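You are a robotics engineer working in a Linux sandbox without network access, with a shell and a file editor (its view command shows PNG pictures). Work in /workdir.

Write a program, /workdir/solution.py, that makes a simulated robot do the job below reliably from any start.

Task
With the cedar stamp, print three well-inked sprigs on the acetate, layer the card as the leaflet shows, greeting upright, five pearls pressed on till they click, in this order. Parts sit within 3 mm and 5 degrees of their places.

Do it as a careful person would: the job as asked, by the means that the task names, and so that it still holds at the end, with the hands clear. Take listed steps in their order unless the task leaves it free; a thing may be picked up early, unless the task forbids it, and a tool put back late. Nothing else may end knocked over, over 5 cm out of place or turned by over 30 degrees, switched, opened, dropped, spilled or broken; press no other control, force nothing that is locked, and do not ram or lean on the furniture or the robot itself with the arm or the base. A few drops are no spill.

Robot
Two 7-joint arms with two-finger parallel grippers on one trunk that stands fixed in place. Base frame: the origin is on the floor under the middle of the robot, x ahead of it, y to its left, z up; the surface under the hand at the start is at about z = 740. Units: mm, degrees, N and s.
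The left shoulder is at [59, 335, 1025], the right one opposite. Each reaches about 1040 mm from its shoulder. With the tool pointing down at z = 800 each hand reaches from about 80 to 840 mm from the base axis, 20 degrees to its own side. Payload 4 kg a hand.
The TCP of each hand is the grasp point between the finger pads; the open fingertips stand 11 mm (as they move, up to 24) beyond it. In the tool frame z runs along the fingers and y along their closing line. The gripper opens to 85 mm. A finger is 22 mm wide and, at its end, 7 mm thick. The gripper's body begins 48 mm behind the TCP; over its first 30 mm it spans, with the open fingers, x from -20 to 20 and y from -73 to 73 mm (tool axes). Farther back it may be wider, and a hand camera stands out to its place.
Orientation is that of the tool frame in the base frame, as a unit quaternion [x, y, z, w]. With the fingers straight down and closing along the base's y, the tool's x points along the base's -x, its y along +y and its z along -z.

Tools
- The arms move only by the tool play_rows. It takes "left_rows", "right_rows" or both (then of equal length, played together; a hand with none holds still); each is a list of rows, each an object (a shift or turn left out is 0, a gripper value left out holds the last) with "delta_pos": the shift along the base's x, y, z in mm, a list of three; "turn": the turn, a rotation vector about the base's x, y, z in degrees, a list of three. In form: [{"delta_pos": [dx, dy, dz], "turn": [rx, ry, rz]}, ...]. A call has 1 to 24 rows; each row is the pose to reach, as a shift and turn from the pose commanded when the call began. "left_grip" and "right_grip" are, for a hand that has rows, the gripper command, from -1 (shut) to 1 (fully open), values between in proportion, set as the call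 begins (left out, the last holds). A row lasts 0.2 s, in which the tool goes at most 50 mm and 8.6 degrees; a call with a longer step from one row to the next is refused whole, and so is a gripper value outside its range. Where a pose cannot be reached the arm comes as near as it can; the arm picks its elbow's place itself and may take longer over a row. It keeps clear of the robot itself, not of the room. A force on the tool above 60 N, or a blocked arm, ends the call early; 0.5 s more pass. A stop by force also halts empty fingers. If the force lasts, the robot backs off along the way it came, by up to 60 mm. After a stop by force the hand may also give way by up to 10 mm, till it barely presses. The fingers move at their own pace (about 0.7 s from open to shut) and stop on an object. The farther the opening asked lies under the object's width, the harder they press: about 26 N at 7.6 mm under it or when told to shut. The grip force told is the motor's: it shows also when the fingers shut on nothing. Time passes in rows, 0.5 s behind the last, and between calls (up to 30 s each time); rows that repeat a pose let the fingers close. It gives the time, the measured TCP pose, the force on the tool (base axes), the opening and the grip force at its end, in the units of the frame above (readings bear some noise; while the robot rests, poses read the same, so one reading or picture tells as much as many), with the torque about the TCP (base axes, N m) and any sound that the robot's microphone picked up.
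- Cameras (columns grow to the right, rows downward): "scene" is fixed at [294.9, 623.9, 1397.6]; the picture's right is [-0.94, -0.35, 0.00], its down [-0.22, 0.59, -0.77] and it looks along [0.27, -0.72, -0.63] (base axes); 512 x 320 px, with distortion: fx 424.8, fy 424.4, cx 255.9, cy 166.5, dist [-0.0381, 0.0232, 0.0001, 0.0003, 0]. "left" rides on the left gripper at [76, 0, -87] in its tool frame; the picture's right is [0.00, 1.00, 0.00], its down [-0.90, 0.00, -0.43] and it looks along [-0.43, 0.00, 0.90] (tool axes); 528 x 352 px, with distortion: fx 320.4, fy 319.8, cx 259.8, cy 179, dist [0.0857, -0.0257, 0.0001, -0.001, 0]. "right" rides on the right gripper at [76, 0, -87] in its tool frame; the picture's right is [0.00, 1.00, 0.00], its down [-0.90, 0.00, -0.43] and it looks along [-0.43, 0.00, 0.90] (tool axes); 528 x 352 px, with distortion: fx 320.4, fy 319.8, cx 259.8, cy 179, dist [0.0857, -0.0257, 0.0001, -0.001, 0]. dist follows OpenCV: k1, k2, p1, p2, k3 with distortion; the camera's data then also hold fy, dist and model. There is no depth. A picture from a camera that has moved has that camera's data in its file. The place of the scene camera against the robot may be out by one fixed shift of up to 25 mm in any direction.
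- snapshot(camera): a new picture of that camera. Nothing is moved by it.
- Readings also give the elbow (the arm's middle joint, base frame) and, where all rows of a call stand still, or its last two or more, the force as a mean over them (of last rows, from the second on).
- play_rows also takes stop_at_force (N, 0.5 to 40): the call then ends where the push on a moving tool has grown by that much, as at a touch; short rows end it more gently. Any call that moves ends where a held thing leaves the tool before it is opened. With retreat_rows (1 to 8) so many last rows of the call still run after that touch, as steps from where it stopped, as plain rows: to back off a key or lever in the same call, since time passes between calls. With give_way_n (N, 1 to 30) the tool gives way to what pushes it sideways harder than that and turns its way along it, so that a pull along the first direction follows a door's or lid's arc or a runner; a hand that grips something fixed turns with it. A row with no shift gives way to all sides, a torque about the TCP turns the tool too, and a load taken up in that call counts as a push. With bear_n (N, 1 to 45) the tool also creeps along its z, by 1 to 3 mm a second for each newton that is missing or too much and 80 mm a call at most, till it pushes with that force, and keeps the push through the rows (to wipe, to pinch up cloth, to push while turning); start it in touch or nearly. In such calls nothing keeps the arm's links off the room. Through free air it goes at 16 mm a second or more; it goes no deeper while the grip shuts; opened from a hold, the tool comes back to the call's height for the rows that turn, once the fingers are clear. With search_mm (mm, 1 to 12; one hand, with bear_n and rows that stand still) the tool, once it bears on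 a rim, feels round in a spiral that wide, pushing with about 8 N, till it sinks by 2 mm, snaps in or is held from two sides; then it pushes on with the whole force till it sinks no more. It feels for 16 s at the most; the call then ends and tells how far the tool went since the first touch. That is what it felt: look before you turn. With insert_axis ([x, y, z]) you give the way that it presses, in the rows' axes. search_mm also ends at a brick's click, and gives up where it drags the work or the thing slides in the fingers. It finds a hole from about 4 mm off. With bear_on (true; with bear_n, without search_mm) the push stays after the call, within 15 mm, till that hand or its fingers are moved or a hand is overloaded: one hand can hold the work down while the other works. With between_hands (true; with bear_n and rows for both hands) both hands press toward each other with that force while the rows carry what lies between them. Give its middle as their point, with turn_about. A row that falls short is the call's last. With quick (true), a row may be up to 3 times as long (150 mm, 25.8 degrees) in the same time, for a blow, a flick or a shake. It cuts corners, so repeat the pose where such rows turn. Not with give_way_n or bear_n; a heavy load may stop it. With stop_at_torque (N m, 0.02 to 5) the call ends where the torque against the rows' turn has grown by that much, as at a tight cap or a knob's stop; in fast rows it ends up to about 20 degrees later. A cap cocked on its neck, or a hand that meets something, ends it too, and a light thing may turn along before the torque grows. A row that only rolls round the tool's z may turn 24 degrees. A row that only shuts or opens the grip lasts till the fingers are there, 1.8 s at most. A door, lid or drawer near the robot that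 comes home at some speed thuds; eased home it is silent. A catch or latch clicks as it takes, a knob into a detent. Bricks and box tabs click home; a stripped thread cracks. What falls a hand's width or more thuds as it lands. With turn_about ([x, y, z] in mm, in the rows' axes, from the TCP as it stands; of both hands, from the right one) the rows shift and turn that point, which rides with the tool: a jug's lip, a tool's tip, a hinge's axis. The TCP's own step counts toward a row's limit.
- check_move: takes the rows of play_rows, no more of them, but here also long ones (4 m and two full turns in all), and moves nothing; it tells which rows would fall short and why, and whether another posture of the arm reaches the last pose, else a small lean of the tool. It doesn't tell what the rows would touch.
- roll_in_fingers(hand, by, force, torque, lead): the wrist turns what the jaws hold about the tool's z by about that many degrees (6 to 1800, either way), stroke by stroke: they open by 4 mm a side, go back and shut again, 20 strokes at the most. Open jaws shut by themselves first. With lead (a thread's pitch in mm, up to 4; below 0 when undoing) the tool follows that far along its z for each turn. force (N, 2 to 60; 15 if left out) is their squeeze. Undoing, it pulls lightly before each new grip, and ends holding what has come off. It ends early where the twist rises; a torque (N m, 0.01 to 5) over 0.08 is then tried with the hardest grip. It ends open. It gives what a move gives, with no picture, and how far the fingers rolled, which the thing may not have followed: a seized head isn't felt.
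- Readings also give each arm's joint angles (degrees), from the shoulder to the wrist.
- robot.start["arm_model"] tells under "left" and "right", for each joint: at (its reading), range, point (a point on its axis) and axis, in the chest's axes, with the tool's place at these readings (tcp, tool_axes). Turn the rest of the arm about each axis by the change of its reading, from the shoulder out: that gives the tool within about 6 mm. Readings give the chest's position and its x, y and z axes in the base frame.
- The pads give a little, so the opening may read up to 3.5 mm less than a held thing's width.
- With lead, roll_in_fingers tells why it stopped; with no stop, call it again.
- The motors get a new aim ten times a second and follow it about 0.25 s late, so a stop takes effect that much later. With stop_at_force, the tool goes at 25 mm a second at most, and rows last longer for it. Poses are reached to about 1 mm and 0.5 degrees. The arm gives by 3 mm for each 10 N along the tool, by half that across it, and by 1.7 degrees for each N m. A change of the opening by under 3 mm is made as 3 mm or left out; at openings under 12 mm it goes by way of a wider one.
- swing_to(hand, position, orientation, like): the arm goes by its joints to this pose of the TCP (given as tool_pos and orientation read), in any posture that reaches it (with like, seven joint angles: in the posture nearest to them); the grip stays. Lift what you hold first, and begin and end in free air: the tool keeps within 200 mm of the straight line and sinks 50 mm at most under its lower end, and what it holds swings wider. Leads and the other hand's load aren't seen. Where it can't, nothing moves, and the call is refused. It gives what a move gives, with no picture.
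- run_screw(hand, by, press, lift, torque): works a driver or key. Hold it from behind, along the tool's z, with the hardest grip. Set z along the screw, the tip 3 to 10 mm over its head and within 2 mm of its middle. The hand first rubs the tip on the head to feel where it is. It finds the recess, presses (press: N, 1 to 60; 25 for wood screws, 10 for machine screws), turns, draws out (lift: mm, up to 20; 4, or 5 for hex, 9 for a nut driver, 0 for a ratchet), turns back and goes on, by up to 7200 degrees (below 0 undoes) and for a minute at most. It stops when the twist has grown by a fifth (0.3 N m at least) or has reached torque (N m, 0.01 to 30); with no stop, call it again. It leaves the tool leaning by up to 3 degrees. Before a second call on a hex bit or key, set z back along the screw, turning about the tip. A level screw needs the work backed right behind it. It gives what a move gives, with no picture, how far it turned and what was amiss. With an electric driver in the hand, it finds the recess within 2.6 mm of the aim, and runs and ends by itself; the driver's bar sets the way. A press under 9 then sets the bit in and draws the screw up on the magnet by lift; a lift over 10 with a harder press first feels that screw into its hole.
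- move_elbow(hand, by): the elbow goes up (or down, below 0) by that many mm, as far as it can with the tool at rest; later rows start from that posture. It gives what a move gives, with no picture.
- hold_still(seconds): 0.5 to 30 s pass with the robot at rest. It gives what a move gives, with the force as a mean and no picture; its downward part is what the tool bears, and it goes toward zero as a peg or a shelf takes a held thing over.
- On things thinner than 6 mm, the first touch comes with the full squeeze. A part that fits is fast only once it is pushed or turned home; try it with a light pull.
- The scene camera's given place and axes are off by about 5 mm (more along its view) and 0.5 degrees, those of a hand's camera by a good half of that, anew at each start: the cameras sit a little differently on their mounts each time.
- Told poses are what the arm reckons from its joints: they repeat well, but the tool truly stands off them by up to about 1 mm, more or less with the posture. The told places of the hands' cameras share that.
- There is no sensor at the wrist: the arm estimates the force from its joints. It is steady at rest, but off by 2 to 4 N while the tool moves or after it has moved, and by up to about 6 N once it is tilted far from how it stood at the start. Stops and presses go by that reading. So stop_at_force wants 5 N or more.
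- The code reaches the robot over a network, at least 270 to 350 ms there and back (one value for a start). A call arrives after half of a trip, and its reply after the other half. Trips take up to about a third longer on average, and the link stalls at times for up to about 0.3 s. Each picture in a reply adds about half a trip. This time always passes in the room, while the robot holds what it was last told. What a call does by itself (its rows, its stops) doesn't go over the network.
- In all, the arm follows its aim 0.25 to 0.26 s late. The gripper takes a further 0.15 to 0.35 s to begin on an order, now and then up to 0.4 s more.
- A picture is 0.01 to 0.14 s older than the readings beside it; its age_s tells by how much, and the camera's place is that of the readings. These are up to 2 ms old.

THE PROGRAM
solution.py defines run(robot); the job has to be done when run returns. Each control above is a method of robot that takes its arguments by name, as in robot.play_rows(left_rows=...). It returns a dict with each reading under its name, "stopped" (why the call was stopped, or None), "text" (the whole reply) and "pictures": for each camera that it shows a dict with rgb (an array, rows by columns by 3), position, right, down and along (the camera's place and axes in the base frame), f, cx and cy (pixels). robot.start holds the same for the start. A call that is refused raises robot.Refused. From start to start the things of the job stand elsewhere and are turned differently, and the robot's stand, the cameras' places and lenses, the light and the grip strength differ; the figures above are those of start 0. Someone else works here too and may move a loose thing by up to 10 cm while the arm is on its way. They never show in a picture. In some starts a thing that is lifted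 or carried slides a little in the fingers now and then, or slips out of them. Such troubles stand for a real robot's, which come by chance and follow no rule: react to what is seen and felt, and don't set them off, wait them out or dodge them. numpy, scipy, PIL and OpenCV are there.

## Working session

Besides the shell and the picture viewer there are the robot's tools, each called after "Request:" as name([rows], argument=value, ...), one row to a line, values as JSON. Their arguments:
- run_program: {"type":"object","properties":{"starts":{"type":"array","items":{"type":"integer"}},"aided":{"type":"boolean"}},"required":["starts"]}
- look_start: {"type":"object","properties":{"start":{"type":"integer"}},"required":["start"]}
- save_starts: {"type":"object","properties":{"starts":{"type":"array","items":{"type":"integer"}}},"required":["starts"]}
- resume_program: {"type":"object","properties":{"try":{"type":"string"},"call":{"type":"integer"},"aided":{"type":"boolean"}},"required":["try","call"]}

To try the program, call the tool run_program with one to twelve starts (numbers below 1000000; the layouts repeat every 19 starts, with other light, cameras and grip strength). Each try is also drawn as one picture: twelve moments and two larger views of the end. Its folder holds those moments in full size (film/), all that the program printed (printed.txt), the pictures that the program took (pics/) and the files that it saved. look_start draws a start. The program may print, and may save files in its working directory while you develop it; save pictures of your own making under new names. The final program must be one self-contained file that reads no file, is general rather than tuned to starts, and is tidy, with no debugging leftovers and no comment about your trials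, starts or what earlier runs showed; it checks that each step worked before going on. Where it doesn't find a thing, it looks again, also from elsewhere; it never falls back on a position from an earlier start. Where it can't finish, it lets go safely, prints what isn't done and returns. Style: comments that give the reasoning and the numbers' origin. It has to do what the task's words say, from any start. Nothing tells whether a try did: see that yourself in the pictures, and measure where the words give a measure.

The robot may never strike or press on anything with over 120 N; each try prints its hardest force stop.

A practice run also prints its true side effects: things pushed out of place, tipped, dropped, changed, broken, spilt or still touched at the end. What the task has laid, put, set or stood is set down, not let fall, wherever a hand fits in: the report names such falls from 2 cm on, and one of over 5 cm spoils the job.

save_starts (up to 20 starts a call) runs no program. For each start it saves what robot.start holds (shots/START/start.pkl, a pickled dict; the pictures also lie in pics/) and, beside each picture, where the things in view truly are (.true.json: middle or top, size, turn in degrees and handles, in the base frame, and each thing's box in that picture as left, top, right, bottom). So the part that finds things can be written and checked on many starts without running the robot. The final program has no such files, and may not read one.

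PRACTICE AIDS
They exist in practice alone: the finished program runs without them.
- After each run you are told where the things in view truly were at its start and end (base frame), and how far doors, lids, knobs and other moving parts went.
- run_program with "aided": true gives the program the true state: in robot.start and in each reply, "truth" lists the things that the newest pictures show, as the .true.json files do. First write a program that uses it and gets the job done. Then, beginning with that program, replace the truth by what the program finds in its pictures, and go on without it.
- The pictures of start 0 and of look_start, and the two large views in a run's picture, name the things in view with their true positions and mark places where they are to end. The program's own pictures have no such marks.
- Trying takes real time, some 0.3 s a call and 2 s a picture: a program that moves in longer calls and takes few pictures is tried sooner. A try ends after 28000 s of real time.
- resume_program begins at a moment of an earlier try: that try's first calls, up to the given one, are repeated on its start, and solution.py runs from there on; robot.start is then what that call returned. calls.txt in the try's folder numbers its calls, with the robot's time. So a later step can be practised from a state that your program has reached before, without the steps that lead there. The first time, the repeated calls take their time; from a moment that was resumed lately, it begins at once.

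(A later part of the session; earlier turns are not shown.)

```bash
cd /workdir; cat src/b.py; cat dev/t64.py dev/hook.py dev/t0.py dev/t3j.py build.sh; ls runs | tail -40
```

```text
# ---------------------------------------------------------------- pictures

def tip_length(opening):
    """How far the fingertips stand beyond the TCP; they swing back as they open."""
    return np.interp(opening, [0, 20, 30, 42.5, 60, 85.3], [23.9, 24, 23.5, 22.2, 18.7, 10.8])


class Camera:
    """A hand camera: how it really sits on its hand, and how it sees the board's wood."""

    def __init__(self, data, hand):
        self.on_hand = inv(hand) @ self.told_pose(data)
        self.offset = np.zeros(3)  # from its told places to the arm's readings, in the base frame
        self.error = np.zeros(6)   # from its told pose to the true one
        self.wood = None
        self.notes = None  # the card's printed notes as this camera sees them

    @staticmethod
    def told_pose(data):
        frame = pose(*data["position"])
        axes = np.array([data["right"], data["down"], data["along"]]).T
        frame[:3, :3] = Rotation.from_matrix(axes).as_matrix()
        return frame

    def learn_offset(self, pictures):
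        """Told places lie up to 2 mm off the arm's readings, and moves go by those. With the
        hand turned several ways, that offset can be told from the camera's place on the hand."""
        terms = np.vstack([np.hstack([picture.hand[:3, :3], -np.eye(3, 2)]) for picture in pictures])
        told = np.concatenate([picture.told[:3, 3] - picture.tcp for picture in pictures])
        self.on_hand[:3, 3], self.offset[:2] = np.split(np.linalg.lstsq(terms, told, rcond=None)[0], [3])

    def learn_wood(self, pictures):
        """The commonest warm colour is the board. Colours taken against it hold in any light."""
        logs = np.concatenate([picture.logs[picture.clear > 0] for picture in pictures])
        warm = logs[(logs[:, 0] > logs[:, 1]) & (logs[:, 1] > logs[:, 2] + 0.05) & (logs[:, 1] > 4)]
        if len(warm) < 1000:
            raise Trouble("the board is not in view")
        hues = -np.diff(warm, axis=1)
        counts, *bins = np.histogram2d(*hues.T, bins=40, range=[[0, 0.8], [0, 0.8]])
        peak = np.unravel_index(cv2.GaussianBlur(counts, (0, 0), 1.5).argmax(), counts.shape)
        near = norm(hues - [edges[k] + 0.01 for edges, k in zip(bins, peak)], axis=1) < 0.06
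        self.wood = np.median(warm[near], axis=0)


class Picture:
    """One picture, looked up by points in space. The hand's own fingers count as unseen."""

    def __init__(self, data, camera, tcp, opening):
        self.camera = camera
        self.told, self.tcp = camera.told_pose(data), tcp
        self.focal = np.array([data["f"], data.get("fy", data["f"])])
        self.centre = np.array([data["cx"], data["cy"]])
        self.lens = data.get("dist", np.zeros(5))
        self.rgb = cv2.GaussianBlur(data["rgb"].astype(np.float32), (0, 0), 0.6)
        self.logs = np.log(self.rgb + 4)
        self.clear = np.zeros(self.rgb.shape[:2], np.uint8)
        self.clear[2:-2, 2:-2] = 1
        self.hide_fingers(opening)

    @property
    def hand(self):
        """The hand's pose. The camera's told pose is steadier than the arm's own reading."""
        return shifted(self.told, *self.camera.offset) @ inv(self.camera.on_hand)

    @property
    def eye(self):
        return self.hand @ self.camera.on_hand @ from_vector(self.camera.error)

    def project(self, points, eye=None):
        eye = self.eye if eye is None else eye
        x, y, depth = np.moveaxis((np.asarray(points, float) - eye[:3, 3]) @ eye[:3, :3], -1, 0)
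        x, y = x / np.maximum(depth, 1), y / np.maximum(depth, 1)
        k1, k2, p1, p2, k3 = self.lens
        r = np.minimum(x * x + y * y, 2)  # the lens polynomial folds back outside the picture
        bulge = 1 + r * (k1 + r * (k2 + r * k3))
        return np.stack([x * bulge + 2 * p1 * x * y + p2 * (r + 2 * x * x),
                         y * bulge + 2 * p2 * x * y + p1 * (r + 2 * y * y)], -1) * self.focal + self.centre

    def hide(self, body):
        """Counts all that lies behind a convex body, given by its corners, as unseen."""
        cv2.fillConvexPoly(self.clear, cv2.convexHull(np.round(self.project(body)).astype(np.int32)), 0)

    def hide_fingers(self, opening):
        inner, tip = opening / 2 - 0.5, tip_length(opening)
        # Cross-sections (half width, y from, y to, depth) of finger and link, with 1 mm to spare.
        finger = [(10, inner, inner + 9, tip + 1), (12, inner, inner + 9, tip - 3),
                  (9, inner, inner + 16, tip - 5), (12, inner, inner + 15, tip - 39)]
        link = [(13, inner + 3, inner + 24, tip - 41), (19, 8 + inner / 4, 52 + inner / 2, -52)]
        for side, sections in itertools.product((-1, 1), (finger, link)):
            self.hide(carry(self.hand, [(x, side * y, -depth) for half, *ys, depth in sections
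                                        for x in (-half, half) for y in ys]))

    def at_height(self, frame, z):
        """A pose slid along its line of sight to another height."""
        ray = frame[:3, 3] - self.eye[:3, 3]
        return shifted(frame, *(ray * (z - frame[2, 3]) / ray[2]))

    def at(self, image, pixels):
        """An image of this picture's size, read at any array of pixel positions."""
        rows = np.clip(pixels, -50, 5000).astype(np.float32).reshape(pixels.shape[0], -1, 2)
        values = cv2.remap(image, rows, None, cv2.INTER_LINEAR)
        return values.reshape(pixels.shape[:-1] + image.shape[2:])

    def colours(self, points):
        """(lightness, red over green, green over blue) as logarithms against the wood, and
        whether each point is in view."""
        return self.colours_at(self.project(points))

    def colours_at(self, pixels):
        logs = self.at(self.logs, pixels) - self.camera.wood
        return np.concatenate([logs.mean(-1, keepdims=True), -np.diff(logs)], -1), self.at(self.clear, pixels) > 0

from t0 import *
import re,sys
ims=[]
for d in sorted(glob.glob('/workdir/runs/'+sys.argv[1]+'_*')):
    run=d.split('/')[-1]; n=None
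    for l in open(d+'/dev.log'):
        m=re.search(r'\] look (\d+)',l)
        if m: n=int(m[1])
        m=re.search(r'spot acetate window True \[(.*?)\]',l)
        if m: T=np.array(m[1].split(),float); k=n
        if '] print ' in l: best=(k,T)
    k,T=best; p=load(run,k); g=S.grid(50,50,0.32)[::-1,::-1]
    im=p.at(p.d['data']['rgb'],p.project(S.carry(S.pose(*T[:4])@S.pose(z=-8),g))).copy()
    cv2.putText(im,run[9:],(4,16),0,0.6,(255,0,0),2); ims.append(im)
save(ims,cols=5)


# ======================= development wrapper
import pickle as _pk, time as _time, traceback as _tb
import warnings; warnings.simplefilter('ignore', UserWarning)
np.set_printoptions(suppress=True, precision=2, linewidth=200)
_log = open('dev.log', 'w'); _st = {'n': 0, 'truth': None, 'calls': 0, 'clock': 0}
def _L(*a): print(f"[{_st['calls']} t{_st['clock']:.0f}]", *a, file=_log, flush=True)
_KEY = {'blank band':' band','card back':'card back','green band':'green spacer','red band':'red ribbon','acetate window':'acetate','gold frame':'gold','holly band':'holly','greeting band':'greeting','stamp':'stamp','ink pad':'ink pad','pearl':'pearl'}
def _tr(shape, T):
    c = [t for t in _st['truth'] or [] if _KEY[shape.name] in t['name']]
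    if not c: return ''
    t = min(c, key=lambda t: norm(np.array(t['centre'][:2]) - T[:2, 3]))
    return f"TRUE {t['centre']} y{t['yaw']+90} t{t['tilt']} z{t['foot_top_z']}"
class _R:
    def __init__(s, r): s.r = r; s.start = r.start; s.Refused = r.Refused
    def __getattr__(s, k):
        def f(**kw):
            o = getattr(s.r, k)(**kw); _st['calls'] += 1
            if o.get('truth'): _st['truth'] = o['truth']
            _st['clock'] = o.get('clock', _st['clock']); _st['o'] = o
            if k == 'play_rows':
                h = 'left' if 'left_rows' in kw else 'right'
                ex = [l[:150] for l in o['text'].split('\n') if not l.startswith(('left_', 'right_', 'chest', 'clock')) and 'joints allow' not in l]
                _L('  .', h[0], len(kw[h + '_rows']), {a: b for a, b in kw.items() if 'rows' not in a} or '', o[h + '_tool_pos'], 'F', o[h + '_contact_force'], 'w', o[h + '_grip_width'], o[h + '_finger_force'], 'J7', o[h + '_joint angles'][6], ex or '')
            return o
        return f
_look = Arm.look
def _look2(s):
    p = _look(s); _st['n'] += 1
    _pk.dump({'data': _st['o']['pictures'][s.name], 'arm': s.name, 'tcp': s.pose[:3, 3], 'w': s.opening, 'cam': (s.camera.on_hand, s.camera.error, s.camera.wood, s.camera.offset), 'held': s.held and s.held.shape.name, 'hold': s.hold, 'truth': _st['o'].get('truth'), 'card': _st['job'].card.frame, 'things': [(t.shape.name, t.frame, t.known, t.fallen) for t in _st['job'].things]}, open(f"p{_st['n']:03d}.pkl", 'wb'))
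    _L('look', _st['n'], s.name); return p
Arm.look = _look2
def _wrap(cls, name, after):
    g = getattr(cls, name)
    def f(s, *a, **k):
        r = g(s, *a, **k); m = after(s, r, *a, **k)
        if m: _L(name, m)
        return r
    setattr(cls, name, f)
_last = {}
def _keep(name, owner=None):
    g = getattr(owner, name) if owner else globals()[name]
    def f(*a, **k):
        r = g(*a, **k); _last[name] = r; _last['n' + name] = _last.get('n' + name, 0) + 1; return r
    setattr(owner, name, f) if owner else globals().__setitem__(name, f)
_keep('fit_outline'); _keep('fit', Pattern)
def _q(n): f = _last.get(n); return f'm{f.match:.2f} s{f.seen:.2f}' if f else ''
def _v(T): return np.r_[T[:3, 3], Rotation.from_matrix(T[:3, :3]).as_euler('ZYX', degrees=True)]
_wrap(Job, 'get_bearings', lambda s, r: str([(t.shape.name) for t in s.things if not t.known]) + ' unknown')
_wrap(Job, 'view_from', lambda s, r, *a: None)
_wrap(Job, 'spot', lambda s, r, th, p, *a: (r or a) and f"{th.shape.name} {r} {_v(th.frame)} {_q('fit' if th.shape is STAMP else 'fit_outline')} {_tr(th.shape, th.frame)}")
_wrap(Job, 'calibrate_on_card', lambda s, r, arm: f"{arm.name} err {arm.camera.error} card {_v(s.card.frame)} wood {np.exp(arm.camera.wood)} spots {len(arm.camera.notes.spots)}")
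_wrap(Job, 'track_card', lambda s, r, p: f"{r} {_v(s.card.frame)} {_q('fit')} {_tr(CARD, s.card.frame)}")
_wrap(Job, 'measure_hold', lambda s, r, arm, p: f"{arm.held.shape.name} {r} {_v(arm.hold)} {_q('fit' if arm.held.shape is STAMP else 'fit_outline')} n{_last.get('nfit_outline')} at {_v(p.hand @ arm.hold)[:4]} {_tr(arm.held.shape, p.hand @ arm.hold)}")
_wrap(Job, 'plan', lambda s, r, th, c, m=False: None)
_wrap(Job, 'pick', lambda s, r, th, c: f"{th.shape.name} {r.arm.name} cost {r.cost:.1f} open {r.opening} hold {_v(r.arm.hold)} sq {r.arm.squeeze} goal {_v(r.goals[0]) if r.goals else ''}")
_wrap(Job, 'look_closer', lambda s, r, th, ps: f"{th.shape.name} {r} {_v(th.frame)} {_q('fit' if th.shape is STAMP else 'fit_outline')} {_tr(th.shape, th.frame)}")
_wrap(Job, 'is_seated', lambda s, r, p, th, pl: f"{th.shape.name} {r} {_v(inv(s.card.frame @ pl) @ th.frame)} {_q('fit_outline')} {_tr(th.shape, th.frame)}")
for _n in ('hangs_level', 'thread', 'press_pearl', 'ink', 'press_sprig', 'learn_label', 'close_on'): _wrap(Job, _n, lambda s, r, *a: f"=> {r}")
_wrap(Job, 'push_clear', lambda s, r, th, lim: f'PUSH {r} {lim:.1f} {_v(th.frame)}')
_wrap(Job, 'turn_over', lambda s, r, th: f'TURNED {_v(th.frame)} {_tr(th.shape, th.frame)}')
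_SH = {s.name: s for s in list(globals().values()) if isinstance(s, Slab)}
class _P(_pk.Pickler):
    def persistent_id(s, o): return o.name if isinstance(o, Slab) and _SH.get(o.name) is o else 'robot' if isinstance(o, _R) else 'refused' if isinstance(o, type) and issubclass(o, Exception) else ('class', o.__name__) if isinstance(o, type) and globals().get(o.__name__) is o and o.__module__ == Job.__module__ else None
_srch = Job.search
def _search2(s, th):
    if th.fallen: _P(open(f"job{_st['calls']:04d}.pkl", 'wb')).dump(s)
    return _srch(s, th)
Job.search = _search2
def _resume(robot, path):
    class U(_pk.Unpickler):
        def persistent_load(s, k): return robot if k == 'robot' else robot.Refused if k == 'refused' else globals()[k[1]] if isinstance(k, tuple) else _SH[k]
    J = _st['job'] = U(open(path, 'rb')).load(); [a.read(robot.start) for a in J.arms]
    return J
_wrap(Job, 'search', lambda s, r, th: 'SEARCHED ' + th.shape.name)
_sp = shows_print
def shows_print(picture, frame):
    points = grid(19, 16, 0.5); colours, seen = picture.colours(carry(frame, points)); w = colours[..., 1] + colours[..., 2]
    r = _sp(picture, frame); _L('print', r, seen.mean(), w[seen & (sprig(points, 1) > 0.5)].mean() - np.median(w[seen & (sprig(points, 2) < 0.3)])); return r
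_wrap(Arm, 'settle', lambda s, r, *a, **k: not r and '=> False')
_wrap(Job, 'put_down', lambda s, r, arm, T, *a: f'PUT DOWN {_v(T)}')
_init = Job.__init__
def _init2(s, r): _st['job'] = s; _init(s, r)
Job.__init__ = _init2
_DROP = {}; _dropped = {}; _rng = np.random.default_rng()
_play = Arm.play
def _play2(s, frames, opening=None, guard=None):
    if s.held and not guard and opening is None and s.held.shape.name in _DROP and gap(s.pose, frames[-1])[0] > 8:
        p, most = _DROP[s.held.shape.name]
        hit = np.nonzero(_rng.random(len(frames)) < p)[0]
        if len(hit) and _dropped.get(id(s.held), 0) < most:
            _dropped[id(s.held)] = _dropped.get(id(s.held), 0) + 1; k = int(hit[0]); t = s.held
            if k > 1: _play(s, frames[:k - 1])
            try: _play(s, frames[max(k - 1, 0):k + 2], s.opening + 5); _play(s, [s.pose])
            finally: _L('FORCED DROP', t.shape.name, _v(s.pose @ s.hold))
    return _play(s, frames, opening, guard)
Arm.play = _play2
_run = run
def run(robot):
    try: _run(_R(robot))
    except Exception: _L(_tb.format_exc()); raise
    _L('END cpu', _time.process_time())
_wrap(Job, 'look_past_stamp', lambda s, r, arm, th: f'{th.shape.name} moved {r:.2f}')
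import sys, pickle, types, glob, numpy as np, cv2
np.set_printoptions(suppress=True, precision=2, linewidth=200)
S = types.ModuleType('S'); sys.modules['S'] = S
exec(compile(''.join(open(f).read() for f in sorted(glob.glob('/workdir/src/[a-g].py'))), 'S', 'exec'), S.__dict__)
SH = {s.name: s for s in vars(S).values() if isinstance(s, S.Slab)}
def load(run, n):
    d = pickle.load(open(sorted(glob.glob(f'/workdir/runs/{run}*'))[0] + f'/p{n:03d}.pkl', 'rb'))
    cam = S.Camera.__new__(S.Camera); cam.on_hand, cam.error, cam.wood = d['cam'][:3]; cam.notes = None; cam.offset = d['cam'][3] if len(d['cam']) > 3 else d['tcp'] - (S.Camera.told_pose(d['data']) @ S.inv(cam.on_hand))[:3, 3]
    p = S.Picture(d['data'], cam, d['tcp'], d['w']); p.d = d
    return p
def v(T): return np.r_[T[:3, 3], S.Rotation.from_matrix(T[:3, :3]).as_euler('ZYX', degrees=True)]
def draw(p, items=(), sc=2, clear=False):
    im = cv2.resize(p.d['data']['rgb'], None, fx=sc, fy=sc, interpolation=cv2.INTER_CUBIC).copy()
    if clear:
        m = cv2.resize(p.clear, None, fx=sc, fy=sc, interpolation=cv2.INTER_NEAREST) == 0
        im[m] = im[m] * 0.6 + np.array([0, 0, 90])
    for shape, T, col in items:
        o = shape.outline(S.carry(S.inv(T), p.eye[:3, 3]))
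        for q in p.project(S.carry(T, o[:, 0])): cv2.circle(im, tuple(np.round((q + .5) * sc - .5).astype(int).tolist()), 1, col, -1)
    return im
def save(ims, name='/workdir/pics/o.png', cols=2):
    ims = list(ims)
    while len(ims) % cols: ims.append(np.zeros_like(ims[0]))
    cv2.imwrite(name, np.vstack([np.hstack(ims[i:i + cols]) for i in range(0, len(ims), cols)])[..., ::-1])
from t0 import *
import time,re,pickle
def job(run,call):
    start=pickle.load(open('/workdir/shots/2/start.pkl','rb'))
    class R: pass
    r=R(); r.start=start
    class U(pickle.Unpickler):
        def persistent_load(s,k): return r if k=='robot' else KeyError if k=='refused' else getattr(S,k[1]) if isinstance(k,tuple) else SH[k]
    return U(open(f'/workdir/runs/{run}/job{call:04d}.pkl','rb')).load()
def looks_after(run,call):
    L=open(f'/workdir/runs/{run}/dev.log').read().split('\n')
    looks=[(int(re.match(r'\[(\d+)',l)[1]),int(re.search(r'look (\d+)',l)[1])) for l in L if '] look ' in l]
    return [n for c,n in looks if c>call]
if __name__=='__main__':
  for run,call in (('036_start3',72),('036_start6',71)):
    J=job(run,call); th=J.thing(S.GREEN_BAND); f0=th.frame
    ims=[]
    for n in looks_after(run,call)[:4]:
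        p=load(run,n); th.frame=f0; th.known=False; t0=time.time()
        ok=J.spot(th,p); print(run,n,ok,v(th.frame),f'{time.time()-t0:.1f}s',[(t['centre'],t['yaw'],t['tilt']) for t in p.d['truth'] if 'green sp' in t['name']])
        if ok:
            t0=time.time(); pl=J.plan(th,[[th.home@S.pose(yaw=y,pitch=q)] for y in (0,180) for q in (0,-45,45)],True)
            print('   plan',f'{pl.cost:.1f}',pl.arm and (pl.arm.name,v(pl.grip),v(th.frame@pl.grip),pl.span,pl.opening,v(pl.goals[0])),f'{time.time()-t0:.1f}s')
#!/bin/sh
cd /workdir; cat src/[a-g].py > solution.py
[ "$1" = dev ] && cat dev/hook.py >> solution.py
python -c "import ast;ast.parse(open('solution.py').read())" && wc -l solution.py
048_start46
049_start48
049_start49
049_start50
049_start51
049_start52
049_start53
049_start54
049_start55
049_start56
049_start57
049_start58
049_start59
050_start58
051_start58
052_start58
053_start58
054_start100
054_start101
054_start102
054_start103
054_start104
054_start105
054_start106
054_start107
054_start108
054_start109
054_start110
054_start111
055_start100
056_start100
056_start61
056_start62
056_start63
056_start64
056_start65
056_start66
056_start67
056_start68
056_start69
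```

```bash
cd /workdir/dev; python t64.py 056; cp ../pics/o.png ../pics/o056.png; python t64.py 049; cp ../pics/o.png ../pics/o049.png; grep -n -B22 -A3 'press_sprig' ../runs/056_start61/dev.log | cut -c1-260 | tail -90
```

```text
115-[81 t163] look_past_stamp acetate window moved 0.32
116-[82 t167]   . l 15 {'stop_at_force': 6} [563.5, 130.3, 778.9] F [1.8, 1.2, -0.2] w 35.9 22.4 J7 84.5 ["stopped in row 11 (left hand): the force on the tool changed by as much as was asked; the commanded pose now lies on the row's line, as far along as t"]
117-[83 t172]   . l 23 {'bear_n': 15.08} [563.9, 130.0, 778.1] F [-3.0, 3.8, 15.0] w 35.9 22.7 J7 84.4 
118-[84 t175]   . l 6  [563.7, 130.0, 791.6] F [1.1, 0.3, -2.1] w 35.9 22.6 J7 84.3 
119-[85 t176]   . l 3  [563.6, 130.1, 800.2] F [0.5, 0.8, -2.7] w 35.9 22.3 J7 84.3 
120:[85 t176] press_sprig => True
121-[86 t177]   . l 1  [563.4, 130.2, 804.0] F [1.2, -0.2, -1.7] w 35.9 22.7 J7 84.3 
122-[87 t179]   . l 5  [565.6, 288.9, 803.8] F [1.9, -0.1, -1.2] w 35.9 22.7 J7 87.8 
123-[88 t179] look 20 left
--
148-[107 t211]   . l 1  [566.3, 299.1, 790.8] F [1.8, -2.0, -1.4] w 35.9 22.6 J7 87.7 
149-[108 t214]   . l 14 {'stop_at_force': 6} [566.0, 299.1, 785.2] F [0.9, 0.4, -0.2] w 35.9 22.9 J7 88.1 ["stopped in row 11 (left hand): the force on the tool changed by as much as was asked; the commanded pose now lies on the row's line, as far along as t"]
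150-[109 t217]   . l 8 {'bear_n': 13.92} [567.1, 299.1, 784.0] F [-0.7, 0.0, 12.7] w 35.9 22.3 J7 88.0 
151-[110 t218]   . l 2  [566.0, 298.8, 785.3] F [2.3, -0.6, -2.5] w 35.9 23.1 J7 87.9 
152-[111 t219]   . l 2  [566.8, 299.4, 794.2] F [2.0, -0.6, -1.8] w 35.9 23.0 J7 87.9 
153-[111 t219] ink => True
154-[112 t220]   . l 1  [566.2, 299.6, 804.2] F [1.6, -0.5, -1.3] w 35.9 22.4 J7 88.0 
155-[113 t224]   . l 13  [529.1, 110.1, 803.6] F [0.4, 0.2, -1.5] w 35.9 22.6 J7 -4.4 
156-[114 t225]   . l 1  [527.8, 110.6, 794.4] F [-0.7, 1.4, -0.5] w 35.9 22.9 J7 -4.4 
157-[115 t225] look 22 left
158-[115 t225] measure_hold stamp True [   0.06   -0.04   -9.5  -179.53    0.2     0.12] m1.00 s1.00 n116 at [527.33 111.   785.03  -0.34] TRUE [528.0, 111.0, 775.0] y89.0 t1 z[762.0, 787.0]
159-[115 t225] spot acetate window True [540.48 110.13 754.03  -0.46  -0.05  -0.01] m1.00 s0.62 TRUE [540.0, 110.0, 750.0] y0.0 t0 z[746.0, 755.0]
160-[115 t225] look_past_stamp acetate window moved 0.35
161-[116 t227]   . l 4 {'stop_at_force': 6} [527.8, 110.3, 784.6] F [1.0, 0.1, -1.0] w 35.9 23.1 J7 -4.1 
162-[117 t227] look 23 left
163-[117 t227] measure_hold stamp True [   0.3    -0.03   -9.79 -179.51    0.4     0.17] m1.00 s1.00 n117 at [527.53 110.59 774.99  -0.34] TRUE [528.0, 110.0, 765.0] y89.0 t1 z[752.0, 777.0]
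164-[117 t227] spot acetate window True [540.79 110.07 754.2   -0.48  -0.02  -0.02] m1.00 s0.59 TRUE [540.0, 110.0, 750.0] y0.0 t0 z[746.0, 755.0]
165-[117 t227] look_past_stamp acetate window moved 0.36
166-[118 t231]   . l 14 {'stop_at_force': 6} [527.6, 109.5, 779.6] F [1.2, -0.1, -0.7] w 35.9 22.9 J7 -4.3 ["stopped in row 11 (left hand): the force on the tool changed by as much as was asked; the commanded pose now lies on the row's line, as far along as t"
167-[119 t236]   . l 23 {'bear_n': 15.08} [529.3, 109.7, 773.2] F [-1.8, 2.3, 14.2] w 35.9 23.0 J7 -4.0 
168-[120 t239]   . l 6  [527.4, 110.0, 786.5] F [1.9, -0.6, -1.8] w 35.9 22.6 J7 -4.7 
169-[121 t240]   . l 3  [529.8, 109.9, 795.0] F [2.1, 0.4, -0.4] w 35.9 22.8 J7 -5.1 
170:[121 t240] press_sprig => True
171-[122 t241]   . l 1  [529.2, 109.8, 805.4] F [1.6, -0.1, -2.7] w 35.9 23.1 J7 -5.5 
172-[123 t243]   . l 6  [566.1, 290.4, 803.7] F [0.7, -1.4, -2.6] w 35.9 22.6 J7 16.1 
173-[124 t243] look 24 left
--
214-[150 t294]   . l 1  [566.9, 288.7, 794.2] F [0.2, -0.2, -1.1] w 35.9 22.5 J7 -64.7 
215-[151 t297]   . l 15 {'stop_at_force': 6} [567.4, 289.2, 789.1] F [1.4, -0.2, -1.3] w 35.9 22.2 J7 -64.4 ["stopped in row 11 (left hand): the force on the tool changed by as much as was asked; the commanded pose now lies on the row's line, as far along as t
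216-[152 t299]   . l 8 {'bear_n': 13.92} [568.3, 289.3, 787.2] F [-0.8, -0.6, 13.4] w 35.9 23.5 J7 -63.9 
217-[153 t301]   . l 2  [567.2, 289.3, 788.2] F [1.8, -1.3, -1.5] w 35.9 22.5 J7 -64.1 
218-[154 t302]   . l 2  [567.9, 289.4, 798.2] F [1.8, -0.3, -2.0] w 35.9 22.5 J7 -64.7 
219-[155 t303]   . l 1  [567.9, 294.6, 793.8] F [2.3, -1.5, -1.4] w 35.9 22.2 J7 -63.9 
220-[156 t306]   . l 14 {'stop_at_force': 6} [567.7, 295.3, 787.4] F [-0.5, -1.5, -0.3] w 35.9 22.6 J7 -63.5 ["stopped in row 11 (left hand): the force on the tool changed by as much as was asked; the commanded pose now lies on the row's line, as far along as 
221-[157 t309]   . l 8 {'bear_n': 13.92} [569.1, 295.1, 786.0] F [-2.4, -1.9, 13.7] w 35.9 22.5 J7 -63.3 
222-[158 t310]   . l 2  [567.9, 295.2, 787.5] F [0.4, -1.0, -1.9] w 35.9 22.7 J7 -63.6 
223-[159 t311]   . l 2  [568.3, 295.0, 796.0] F [0.4, -0.9, -2.1] w 35.9 22.8 J7 -63.6 
224-[160 t312]   . l 1  [568.3, 301.3, 794.0] F [0.7, -1.7, -1.0] w 35.9 22.5 J7 -63.4 
225-[161 t316]   . l 14 {'stop_at_force': 6} [567.3, 301.3, 786.2] F [2.6, -0.3, 0.3] w 35.9 22.4 J7 -62.9 ["stopped in row 13 (left hand): the force on the tool changed by as much as was asked; the commanded pose now lies on the row's line, as far along as t"
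226-[162 t318]   . l 8 {'bear_n': 13.92} [568.6, 301.1, 785.5] F [-1.2, 0.0, 13.1] w 35.9 22.4 J7 -62.9 
227-[163 t320]   . l 2  [568.0, 300.7, 788.2] F [0.1, 0.4, -1.9] w 35.9 22.6 J7 -63.1 
228-[164 t321]   . l 2  [568.2, 301.3, 795.6] F [1.2, -1.0, -1.6] w 35.9 22.4 J7 -63.5 
229-[164 t321] ink => True
230-[165 t322]   . l 1  [567.6, 301.3, 807.1] F [0.6, -1.2, -1.7] w 35.9 22.8 J7 -64.1 
231-[166 t327]   . l 22  [564.9, 87.9, 808.0] F [0.4, -0.6, -0.8] w 35.9 22.7 J7 46.7 
232-[167 t328]   . l 1  [562.3, 86.3, 797.6] F [0.7, -1.0, -1.5] w 35.9 22.8 J7 46.4 
233-[168 t328] look 30 left
234-[168 t328] measure_hold stamp True [ 1.66 -0.18 -8.22  0.62 -0.17 -0.42] m1.00 s1.00 n120 at [562.42  88.31 789.06 105.74] TRUE [562.0, 86.0, 780.0] y195.0 t1 z[767.0, 792.0]
235-[168 t328] look_past_stamp acetate window moved inf
236:[168 t328] press_sprig => False
237-[169 t330]   . l 1  [562.9, 86.3, 803.6] F [1.6, -1.5, -3.2] w 35.9 22.7 J7 46.4 
238-[170 t335]   . l 22  [671.0, 168.2, 803.8] F [0.4, -2.0, -0.9] w 35.9 22.6 J7 -86.3 
239-[171 t336]   . l 1  [670.6, 166.5, 791.3] F [-0.1, -0.7, -0.7] w 35.9 22.2 J7 -85.8 
--
287-[207 t400]   . l 8 {'bear_n': 13.92} [569.2, 303.7, 786.7] F [-0.5, -0.5, 13.5] w 35.9 23.0 J7 -65.3 
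288-[208 t402]   . l 2  [568.1, 304.1, 788.8] F [2.6, -0.1, -2.6] w 35.9 22.6 J7 -65.6 
289-[209 t403]   . l 2  [568.8, 303.9, 797.4] F [2.1, 0.6, -2.0] w 35.9 22.8 J7 -65.6 
290-[209 t403] ink => True
291-[210 t404]   . l 1  [569.3, 304.0, 807.1] F [3.2, -0.3, -3.3] w 35.9 22.5 J7 -66.1 
292-[211 t409]   . l 22  [563.4, 87.2, 807.1] F [2.8, 1.7, -1.2] w 35.9 23.7 J7 44.8 
293-[212 t410]   . l 1  [563.1, 88.3, 797.3] F [1.7, -0.7, -1.4] w 35.9 22.5 J7 45.2 
294-[213 t410] look 36 left
295-[213 t410] measure_hold stamp True [ 1.13 -0.22 -9.78  0.65 -0.74 -0.32] m0.96 s0.96 n122 at [562.99  89.25 787.15 105.44] TRUE [563.0, 87.0, 778.0] y195.0 t0 z[766.0, 791.0]
296-[213 t410] spot acetate window True [541.08 110.24 753.95  -0.47   0.02  -0.06] m1.00 s0.57 TRUE [540.0, 110.0, 750.0] y0.0 t0 z[746.0, 755.0]
297-[213 t410] look_past_stamp acetate window moved 0.43
298-[214 t413]   . l 4 {'stop_at_force': 6} [564.8, 87.4, 786.3] F [2.1, -1.0, -0.5] w 35.9 22.4 J7 45.3 
299-[215 t414]   . l 1 {'stop_at_force': 6} [563.7, 87.2, 785.2] F [2.8, -1.9, -0.9] w 35.9 22.7 J7 45.2 
300-[216 t415]   . l 1 {'stop_at_force': 6} [563.8, 87.6, 785.5] F [2.3, -0.9, -0.6] w 35.9 22.6 J7 45.0 
301-[217 t415] look 37 left
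302-[217 t415] measure_hold stamp True [ 0.98 -0.23 -9.57  0.67 -0.66 -0.32] m0.96 s0.96 n123 at [563.52  88.89 775.46 105.5 ] TRUE [564.0, 86.0, 766.0] y195.0 t0 z[754.0, 779.0]
303-[217 t415] spot acetate window True [540.94 110.32 754.15  -0.46   0.01  -0.08] m1.00 s0.51 TRUE [540.0, 110.0, 750.0] y0.0 t0 z[746.0, 755.0]
304-[217 t415] look_past_stamp acetate window moved 0.26
305-[218 t419]   . l 16 {'stop_at_force': 6} [564.1, 88.0, 780.9] F [3.5, 0.1, 0.1] w 35.9 22.6 J7 45.5 ["stopped in row 10 (left hand): the force on the tool changed by as much as was asked; the commanded pose now lies on the row's line, as far along as t"]
306-[219 t424]   . l 23 {'bear_n': 15.08} [564.9, 87.5, 778.3] F [-2.8, 1.8, 14.7] w 35.9 23.1 J7 45.5 
307-[220 t426]   . l 6  [563.9, 87.5, 790.9] F [2.3, -0.2, -2.7] w 35.9 22.7 J7 45.4 
308-[221 t428]   . l 3  [565.1, 87.2, 800.1] F [0.0, -1.0, -3.5] w 35.9 22.8 J7 45.5 
309:[221 t428] press_sprig => True
310-[222 t429]   . l 1  [565.7, 88.1, 806.1] F [0.2, 0.0, -3.1] w 35.9 23.3 J7 45.6 
311-[223 t434]   . l 22  [664.7, 162.3, 803.7] F [2.5, -1.0, -1.0] w 35.9 22.5 J7 -81.8 
312-[224 t435]   . l 1  [671.1, 167.2, 805.3] F [0.2, -0.4, -1.2] w 35.9 22.7 J7 -88.3 
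```

View /workdir/pics/o056.png

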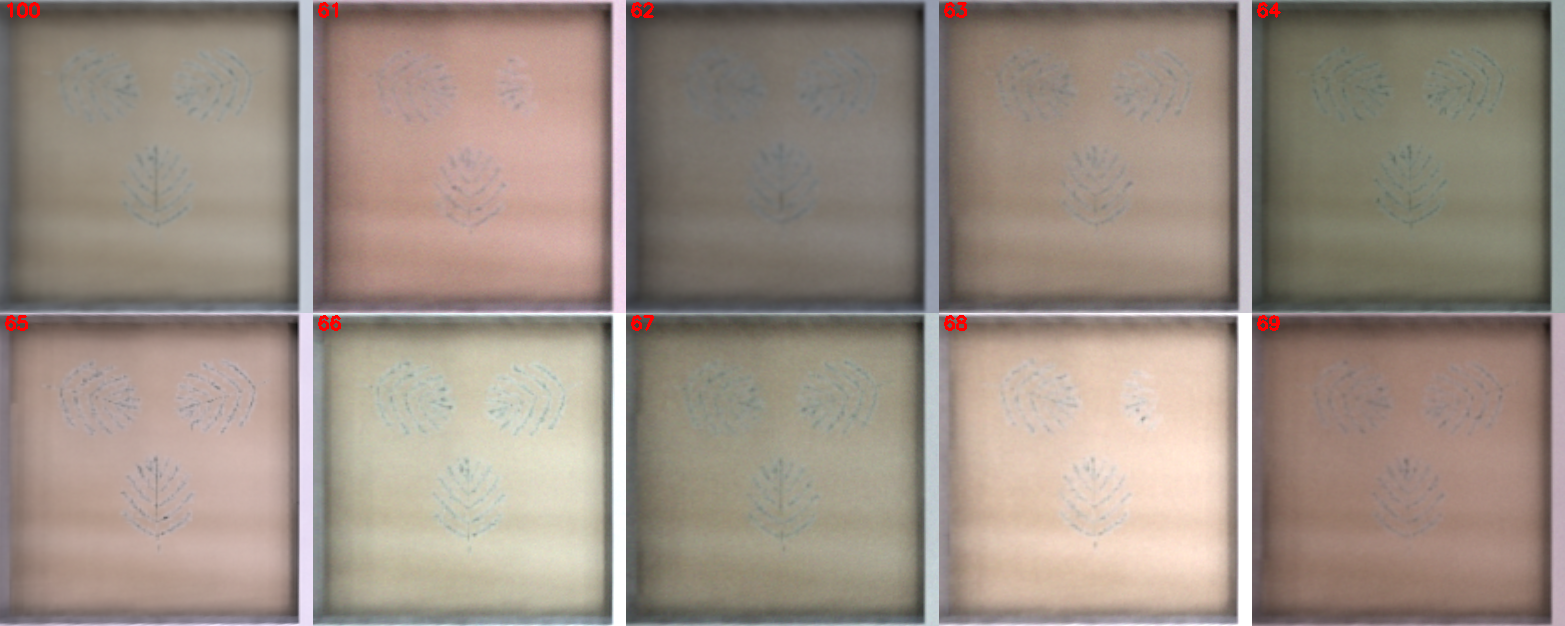

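View /workdir/pics/o049.png

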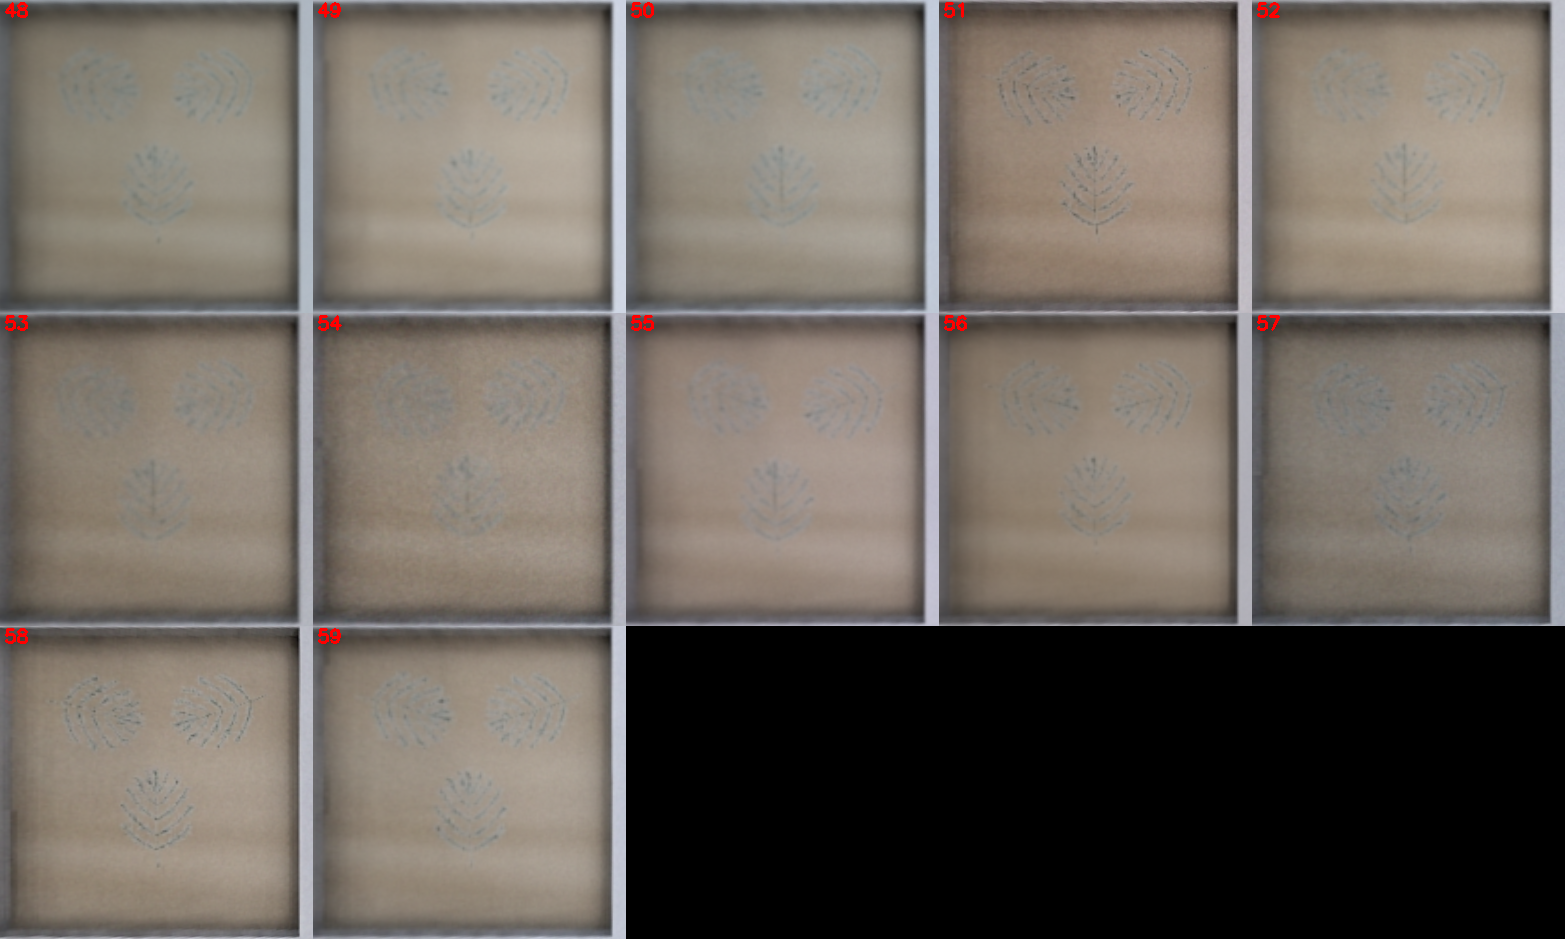

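```bash
cd /workdir/dev; for s in 61 68; do echo == $s; grep -E 'stamp|press_sprig|ink =>|PUT DOWN|calibrate_on' ../runs/056_start$s/dev.log | grep -v look_past | cut -c1-230; done; cat x_cam.py
```

```text
== 61
[23 t50] calibrate_on_card right err [-3.87  2.85 -1.07 -0.4   0.01  0.09] card [619.91 -89.91 750.7   -0.6    0.     0.  ] wood [153.21 140.21 112.53] spots 111
[38 t85] calibrate_on_card left err [-2.98  6.28  4.61 -0.47 -0.44 -0.12] card [620.61 -89.84 750.8   -0.45   0.     0.  ] wood [174.29 136.74 116.97] spots 115
[38 t85] spot stamp True [670.14 164.86 769.38 -89.71  -0.01  -0.  ] m1.00 s1.00 TRUE [670.0, 165.0, 758.0] y0.0 t0 z[746.0, 770.0]
[40 t98] spot stamp True [670.37 165.61 769.14 -89.58  -0.07  -0.01] m1.00 s1.00 TRUE [670.0, 165.0, 758.0] y0.0 t0 z[746.0, 770.0]
[42 t102] look_closer stamp True [670.52 165.77 768.84 -89.51   0.     0.  ] m1.00 s1.00 TRUE [670.0, 165.0, 758.0] y0.0 t0 z[746.0, 770.0]
[47 t112] pick stamp left cost 0.5 open 48.0 hold [ -0.31   0.12 -10.26 179.84   0.08  -0.24] sq 22.6 goal [670.14 164.86 769.38 -89.71  -0.01  -0.  ]
[51 t116] measure_hold stamp True [   0.32   -0.08  -10.52 -179.77   -0.09   -0.2 ] m1.00 s1.00 n110 at [566.21 290.15 794.78 -90.72] TRUE [566.0, 289.0, 785.0] y-1.0 t0 z[772.0, 797.0]
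[53 t118] measure_hold stamp True [   0.3    -0.08  -10.51 -179.74   -0.07   -0.2 ] m1.00 s1.00 n111 at [565.82 290.09 783.48 -90.67] TRUE [565.0, 289.0, 773.0] y-1.0 t1 z[761.0, 786.0]
[73 t155] ink => True
[77 t159] measure_hold stamp True [   0.91   -0.09   -9.56 -179.58    0.01   -0.1 ] m1.00 s1.00 n112 at [ 563.72  132.57  786.53 -106.69] TRUE [563.0, 131.0, 777.0] y-17.0 t0 z[764.0, 789.0]
[81 t163] measure_hold stamp True [   0.62   -0.09   -9.22 -179.55   -0.17   -0.03] m1.00 s1.00 n113 at [ 563.21  131.18  775.06 -106.27] TRUE [562.0, 129.0, 765.0] y-17.0 t1 z[753.0, 778.0]
[85 t176] press_sprig => True
[88 t179] measure_hold stamp True [   0.81   -0.07   -8.66 -179.5     0.13   -0.04] m1.00 s1.00 n114 at [565.7  290.35 794.76 -90.59] TRUE [565.0, 288.0, 785.0] y-1.0 t1 z[773.0, 798.0]
[91 t183] measure_hold stamp True [   0.69   -0.07   -8.52 -179.47    0.05   -0.01] m1.00 s1.00 n115 at [565.27 290.98 783.2  -90.59] TRUE [565.0, 289.0, 773.0] y-1.0 t0 z[761.0, 786.0]
[111 t219] ink => True
[115 t225] measure_hold stamp True [   0.06   -0.04   -9.5  -179.53    0.2     0.12] m1.00 s1.00 n116 at [527.33 111.   785.03  -0.34] TRUE [528.0, 111.0, 775.0] y89.0 t1 z[762.0, 787.0]
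[117 t227] measure_hold stamp True [   0.3    -0.03   -9.79 -179.51    0.4     0.17] m1.00 s1.00 n117 at [527.53 110.59 774.99  -0.34] TRUE [528.0, 110.0, 765.0] y89.0 t1 z[752.0, 777.0]
[121 t240] press_sprig => True
[124 t243] measure_hold stamp True [   2.47   -0.01   -3.95 -179.56    1.02    0.16] m1.00 s1.00 n118 at [563.8  291.32 799.09  -1.13] TRUE [565.0, 291.0, 789.0] y88.0 t0 z[777.0, 802.0]
[124 t243] ink => False
[129 t257] put_down PUT DOWN [670.52 165.77 768.84 -89.51   0.     0.  ]
[132 t264] spot stamp True [670.06 163.29 769.25 -89.7    0.07   0.  ] m1.00 s1.00 TRUE [670.0, 164.0, 758.0] y0.0 t0 z[746.0, 770.0]
[134 t269] look_closer stamp True [670.23 163.07 768.95 -89.55   0.     0.  ] m1.00 s1.00 TRUE [670.0, 164.0, 758.0] y0.0 t0 z[746.0, 770.0]
[138 t277] pick stamp left cost 0.0 open 48.0 hold [  0.48  -0.05 -11.65  -0.03  -0.24  -0.41] sq 22.7 goal [670.52 165.77 768.84 -89.51   0.     0.  ]
[142 t281] measure_hold stamp True [  1.35  -0.26 -11.92   0.31  -0.22  -0.3 ] m1.00 s1.00 n118 at [566.47 291.57 793.58 -90.84] TRUE [566.0, 293.0, 784.0] y-2.0 t0 z[771.0, 796.0]
[144 t283] measure_hold stamp True [  1.32  -0.26 -11.87   0.32  -0.14  -0.29] m1.00 s1.00 n119 at [566.96 291.07 783.33 -90.36] TRUE [567.0, 292.0, 774.0] y-1.0 t0 z[761.0, 786.0]
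[164 t321] ink => True
[168 t328] measure_hold stamp True [ 1.66 -0.18 -8.22  0.62 -0.17 -0.42] m1.00 s1.00 n120 at [562.42  88.31 789.06 105.74] TRUE [562.0, 86.0, 780.0] y195.0 t1 z[767.0, 792.0]
[168 t328] press_sprig => False
[174 t345] put_down PUT DOWN [670.52 165.77 768.84 -89.51   0.     0.  ]
[176 t346] spot stamp True [671.17 167.23 768.57 -89.25   0.07   0.  ] m1.00 s1.00 TRUE [671.0, 168.0, 758.0] y0.0 t0 z[746.0, 770.0]
[178 t350] look_closer stamp True [671.28 166.46 768.21 -89.3    0.     0.  ] m1.00 s1.00 TRUE [671.0, 168.0, 758.0] y0.0 t0 z[746.0, 770.0]
[182 t359] pick stamp left cost 0.0 open 48.0 hold [  0.12   0.36 -11.69   0.37  -0.4   -0.08] sq 22.7 goal [670.52 165.77 768.84 -89.51   0.     0.  ]
[187 t364] measure_hold stamp True [  0.96  -0.29 -11.92   0.62  -0.39  -0.14] m0.96 s0.96 n120 at [567.69 291.08 792.88 -90.1 ] TRUE [567.0, 293.0, 783.0] y-1.0 t0 z[771.0, 796.0]
[189 t366] measure_hold stamp True [  0.94  -0.29 -11.89   0.6   -0.42  -0.18] m1.00 s1.00 n121 at [568.74 292.34 782.47 -88.93] TRUE [568.0, 294.0, 773.0] y0.0 t0 z[761.0, 785.0]
[209 t403] ink => True
[213 t410] measure_hold stamp True [ 1.13 -0.22 -9.78  0.65 -0.74 -0.32] m0.96 s0.96 n122 at [562.99  89.25 787.15 105.44] TRUE [563.0, 87.0, 778.0] y195.0 t0 z[766.0, 791.0]
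[217 t415] measure_hold stamp True [ 0.98 -0.23 -9.57  0.67 -0.66 -0.32] m0.96 s0.96 n123 at [563.52  88.89 775.46 105.5 ] TRUE [564.0, 86.0, 766.0] y195.0 t0 z[754.0, 779.0]
[221 t428] press_sprig => True
[228 t444] put_down PUT DOWN [670.52 165.77 768.84 -89.51   0.     0.  ]
== 68
[24 t53] calibrate_on_card right err [ 1.81  7.85 13.55 -0.53  0.51  0.16] card [620.39   9.77 750.9   -0.3    0.     0.  ] wood [151.58 125.4  107.19] spots 113
[39 t89] calibrate_on_card left err [-6.82 -2.77  4.41 -0.21 -0.66 -0.11] card [619.87  10.1  750.4   -0.69   0.     0.  ] wood [239.1  204.3  168.87] spots 112
[39 t89] spot stamp True [671.17 264.61 769.02 -90.08  -0.02  -0.  ] m0.88 s0.88 TRUE [670.0, 265.0, 758.0] y0.0 t0 z[746.0, 770.0]
[43 t106] spot stamp True [669.82 265.52 768.82 -89.87  -0.08  -0.01] m1.00 s1.00 TRUE [670.0, 265.0, 758.0] y0.0 t0 z[746.0, 770.0]
[45 t110] look_closer stamp True [669.91 265.58 768.59 -89.62   0.     0.  ] m1.00 s1.00 TRUE [670.0, 265.0, 758.0] y0.0 t0 z[746.0, 770.0]
[49 t118] pick stamp left cost 0.0 open 48.0 hold [  -0.43   -0.27  -11.51 -179.78    0.     -0.16] sq 24.1 goal [671.17 264.61 769.02 -90.08  -0.02  -0.  ]
[53 t121] measure_hold stamp True [ -0.25   0.35 -11.78 179.84  -0.11  -0.17] m1.00 s1.00 n119 at [568.66 389.27 794.29 -90.49] TRUE [569.0, 388.0, 784.0] y-1.0 t0 z[771.0, 796.0]
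[55 t124] measure_hold stamp True [ -0.27   0.35 -11.76 179.89  -0.08  -0.23] m1.00 s1.00 n120 at [564.72 389.65 784.18 -90.41] TRUE [565.0, 389.0, 774.0] y-1.0 t1 z[761.0, 786.0]
[75 t160] ink => True
[79 t164] measure_hold stamp True [  -0.33    0.24  -11.32 -179.72   -0.54   -0.8 ] m1.00 s1.00 n121 at [ 563.94  231.33  786.62 -106.37] TRUE [564.0, 230.0, 776.0] y-17.0 t1 z[764.0, 789.0]
[81 t166] measure_hold stamp True [  -0.32    0.23  -11.33 -179.71   -0.54   -0.95] m1.00 s1.00 n122 at [ 563.76  230.95  776.26 -106.85] TRUE [564.0, 230.0, 766.0] y-17.0 t1 z[754.0, 778.0]
[85 t180] press_sprig => True
[88 t182] measure_hold stamp True [  -0.02    0.14   -9.15 -179.75   -0.6    -1.05] m1.00 s1.00 n123 at [565.86 390.18 797.32 -90.99] TRUE [566.0, 389.0, 787.0] y-1.0 t1 z[775.0, 800.0]
[91 t186] measure_hold stamp True [  -0.22    0.14   -8.91 -179.74   -0.73   -1.14] m1.00 s1.00 n124 at [565.16 389.26 784.31 -90.49] TRUE [566.0, 388.0, 774.0] y-1.0 t1 z[762.0, 787.0]
[111 t222] ink => True
[115 t227] measure_hold stamp True [  -0.13    0.11   -8.54 -179.69   -1.3    -1.15] m1.00 s1.00 n125 at [526.98 210.63 786.21  -0.49] TRUE [528.0, 211.0, 776.0] y89.0 t1 z[763.0, 788.0]
[117 t230] measure_hold stamp True [  -0.2     0.11   -8.45 -179.73   -1.33   -1.18] m1.00 s1.00 n126 at [527.39 210.03 776.18  -1.06] TRUE [529.0, 210.0, 766.0] y89.0 t0 z[754.0, 778.0]
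[121 t242] press_sprig => True
[124 t245] measure_hold stamp True [   0.09    0.11   -7.79 -179.7    -1.11   -1.05] m1.00 s1.00 n127 at [565.47 389.36 794.61  -0.57] TRUE [567.0, 390.0, 784.0] y89.0 t1 z[772.0, 797.0]
[124 t245] ink => False
[129 t258] put_down PUT DOWN [669.91 265.58 768.59 -89.62   0.     0.  ]
[132 t265] spot stamp True [671.09 263.34 768.36 -89.72   0.07   0.  ] m1.00 s1.00 TRUE [671.0, 265.0, 758.0] y0.0 t0 z[746.0, 770.0]
[134 t269] look_closer stamp True [671.26 262.89 768.16 -89.32   0.     0.  ] m1.00 s1.00 TRUE [671.0, 265.0, 758.0] y0.0 t0 z[746.0, 770.0]
[138 t277] pick stamp left cost 0.0 open 48.0 hold [ -0.7   -0.11 -11.84  -0.29   0.08   0.08] sq 23.0 goal [669.91 265.58 768.59 -89.62   0.     0.  ]
[142 t281] measure_hold stamp True [ -0.02   0.02 -12.12   0.57   0.26   0.08] m1.00 s1.00 n127 at [564.95 389.88 794.62 -90.7 ] TRUE [565.0, 392.0, 785.0] y-1.0 t0 z[772.0, 797.0]
[146 t285] measure_hold stamp True [ -0.12   0.01 -11.99   0.57   0.25   0.1 ] m1.00 s1.00 n128 at [562.91 389.87 784.05 -90.25] TRUE [563.0, 392.0, 774.0] y-1.0 t0 z[762.0, 787.0]
[149 t288] measure_hold stamp True [ -0.1    0.01 -12.01   0.58   0.23   0.1 ] m1.00 s1.00 n129 at [563.82 391.69 793.61 -90.72] TRUE [564.0, 394.0, 784.0] y-1.0 t1 z[771.0, 796.0]
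[152 t291] measure_hold stamp True [ -0.12   0.01 -11.98   0.56   0.2    0.04] m1.00 s1.00 n130 at [561.52 392.4  782.44 -91.74] TRUE [562.0, 395.0, 772.0] y-2.0 t0 z[760.0, 785.0]
[172 t326] ink => True
[176 t334] measure_hold stamp True [ -0.04   0.08 -11.94   0.37  -0.03  -0.56] m1.00 s1.00 n131 at [562.53 188.05 786.28 105.34] TRUE [563.0, 186.0, 776.0] y195.0 t1 z[764.0, 789.0]
[178 t336] measure_hold stamp True [ -0.07   0.09 -11.9    0.34  -0.01  -0.54] m1.00 s1.00 n132 at [563.47 188.36 776.77 105.32] TRUE [564.0, 187.0, 767.0] y195.0 t0 z[754.0, 779.0]
[186 t352] press_sprig => True
[193 t368] put_down PUT DOWN [669.91 265.58 768.59 -89.62   0.     0.  ]

# stress: larger mounting errors and worse pictures
_CAM = {h: dict(shift=_rng.normal(0, 1, 3) * [3.5, 3.5, 5], turn=_rng.normal(0, 0.4, 3), gain=np.exp(_rng.normal(0, 0.17) + _rng.normal(0, 0.05, 3)),
                blur=_rng.uniform(0, 0.6), noise=_rng.uniform(0, 3)) for h in ('left', 'right')}
_L('CAM', _CAM)
def _spoil(o):
    for h, d in (o.get('pictures') or {}).items():
        if h in _CAM:
            c = _CAM[h]; T = Camera.told_pose(d) @ from_vector([*c['shift'], *c['turn']])
            d['position'], d['right'], d['down'], d['along'] = T[:3, 3], T[:3, 0], T[:3, 1], T[:3, 2]
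            im = d['rgb'].astype(np.float32) * c['gain'].astype(np.float32)
            if c['blur'] > 0.2: im = cv2.GaussianBlur(im, (0, 0), c['blur'])
            d['rgb'] = (im + _rng.normal(0, c['noise'], im.shape)).clip(0, 255).astype(np.uint8)
    return o
class _Spoilt:
    def __init__(s, r): s.r = r; s.start = _spoil(r.start); s.Refused = r.Refused
    def __getattr__(s, k): return lambda **kw: _spoil(getattr(s.r, k)(**kw))
_run_plain = run
def run(robot): _run_plain(_Spoilt(robot))
```

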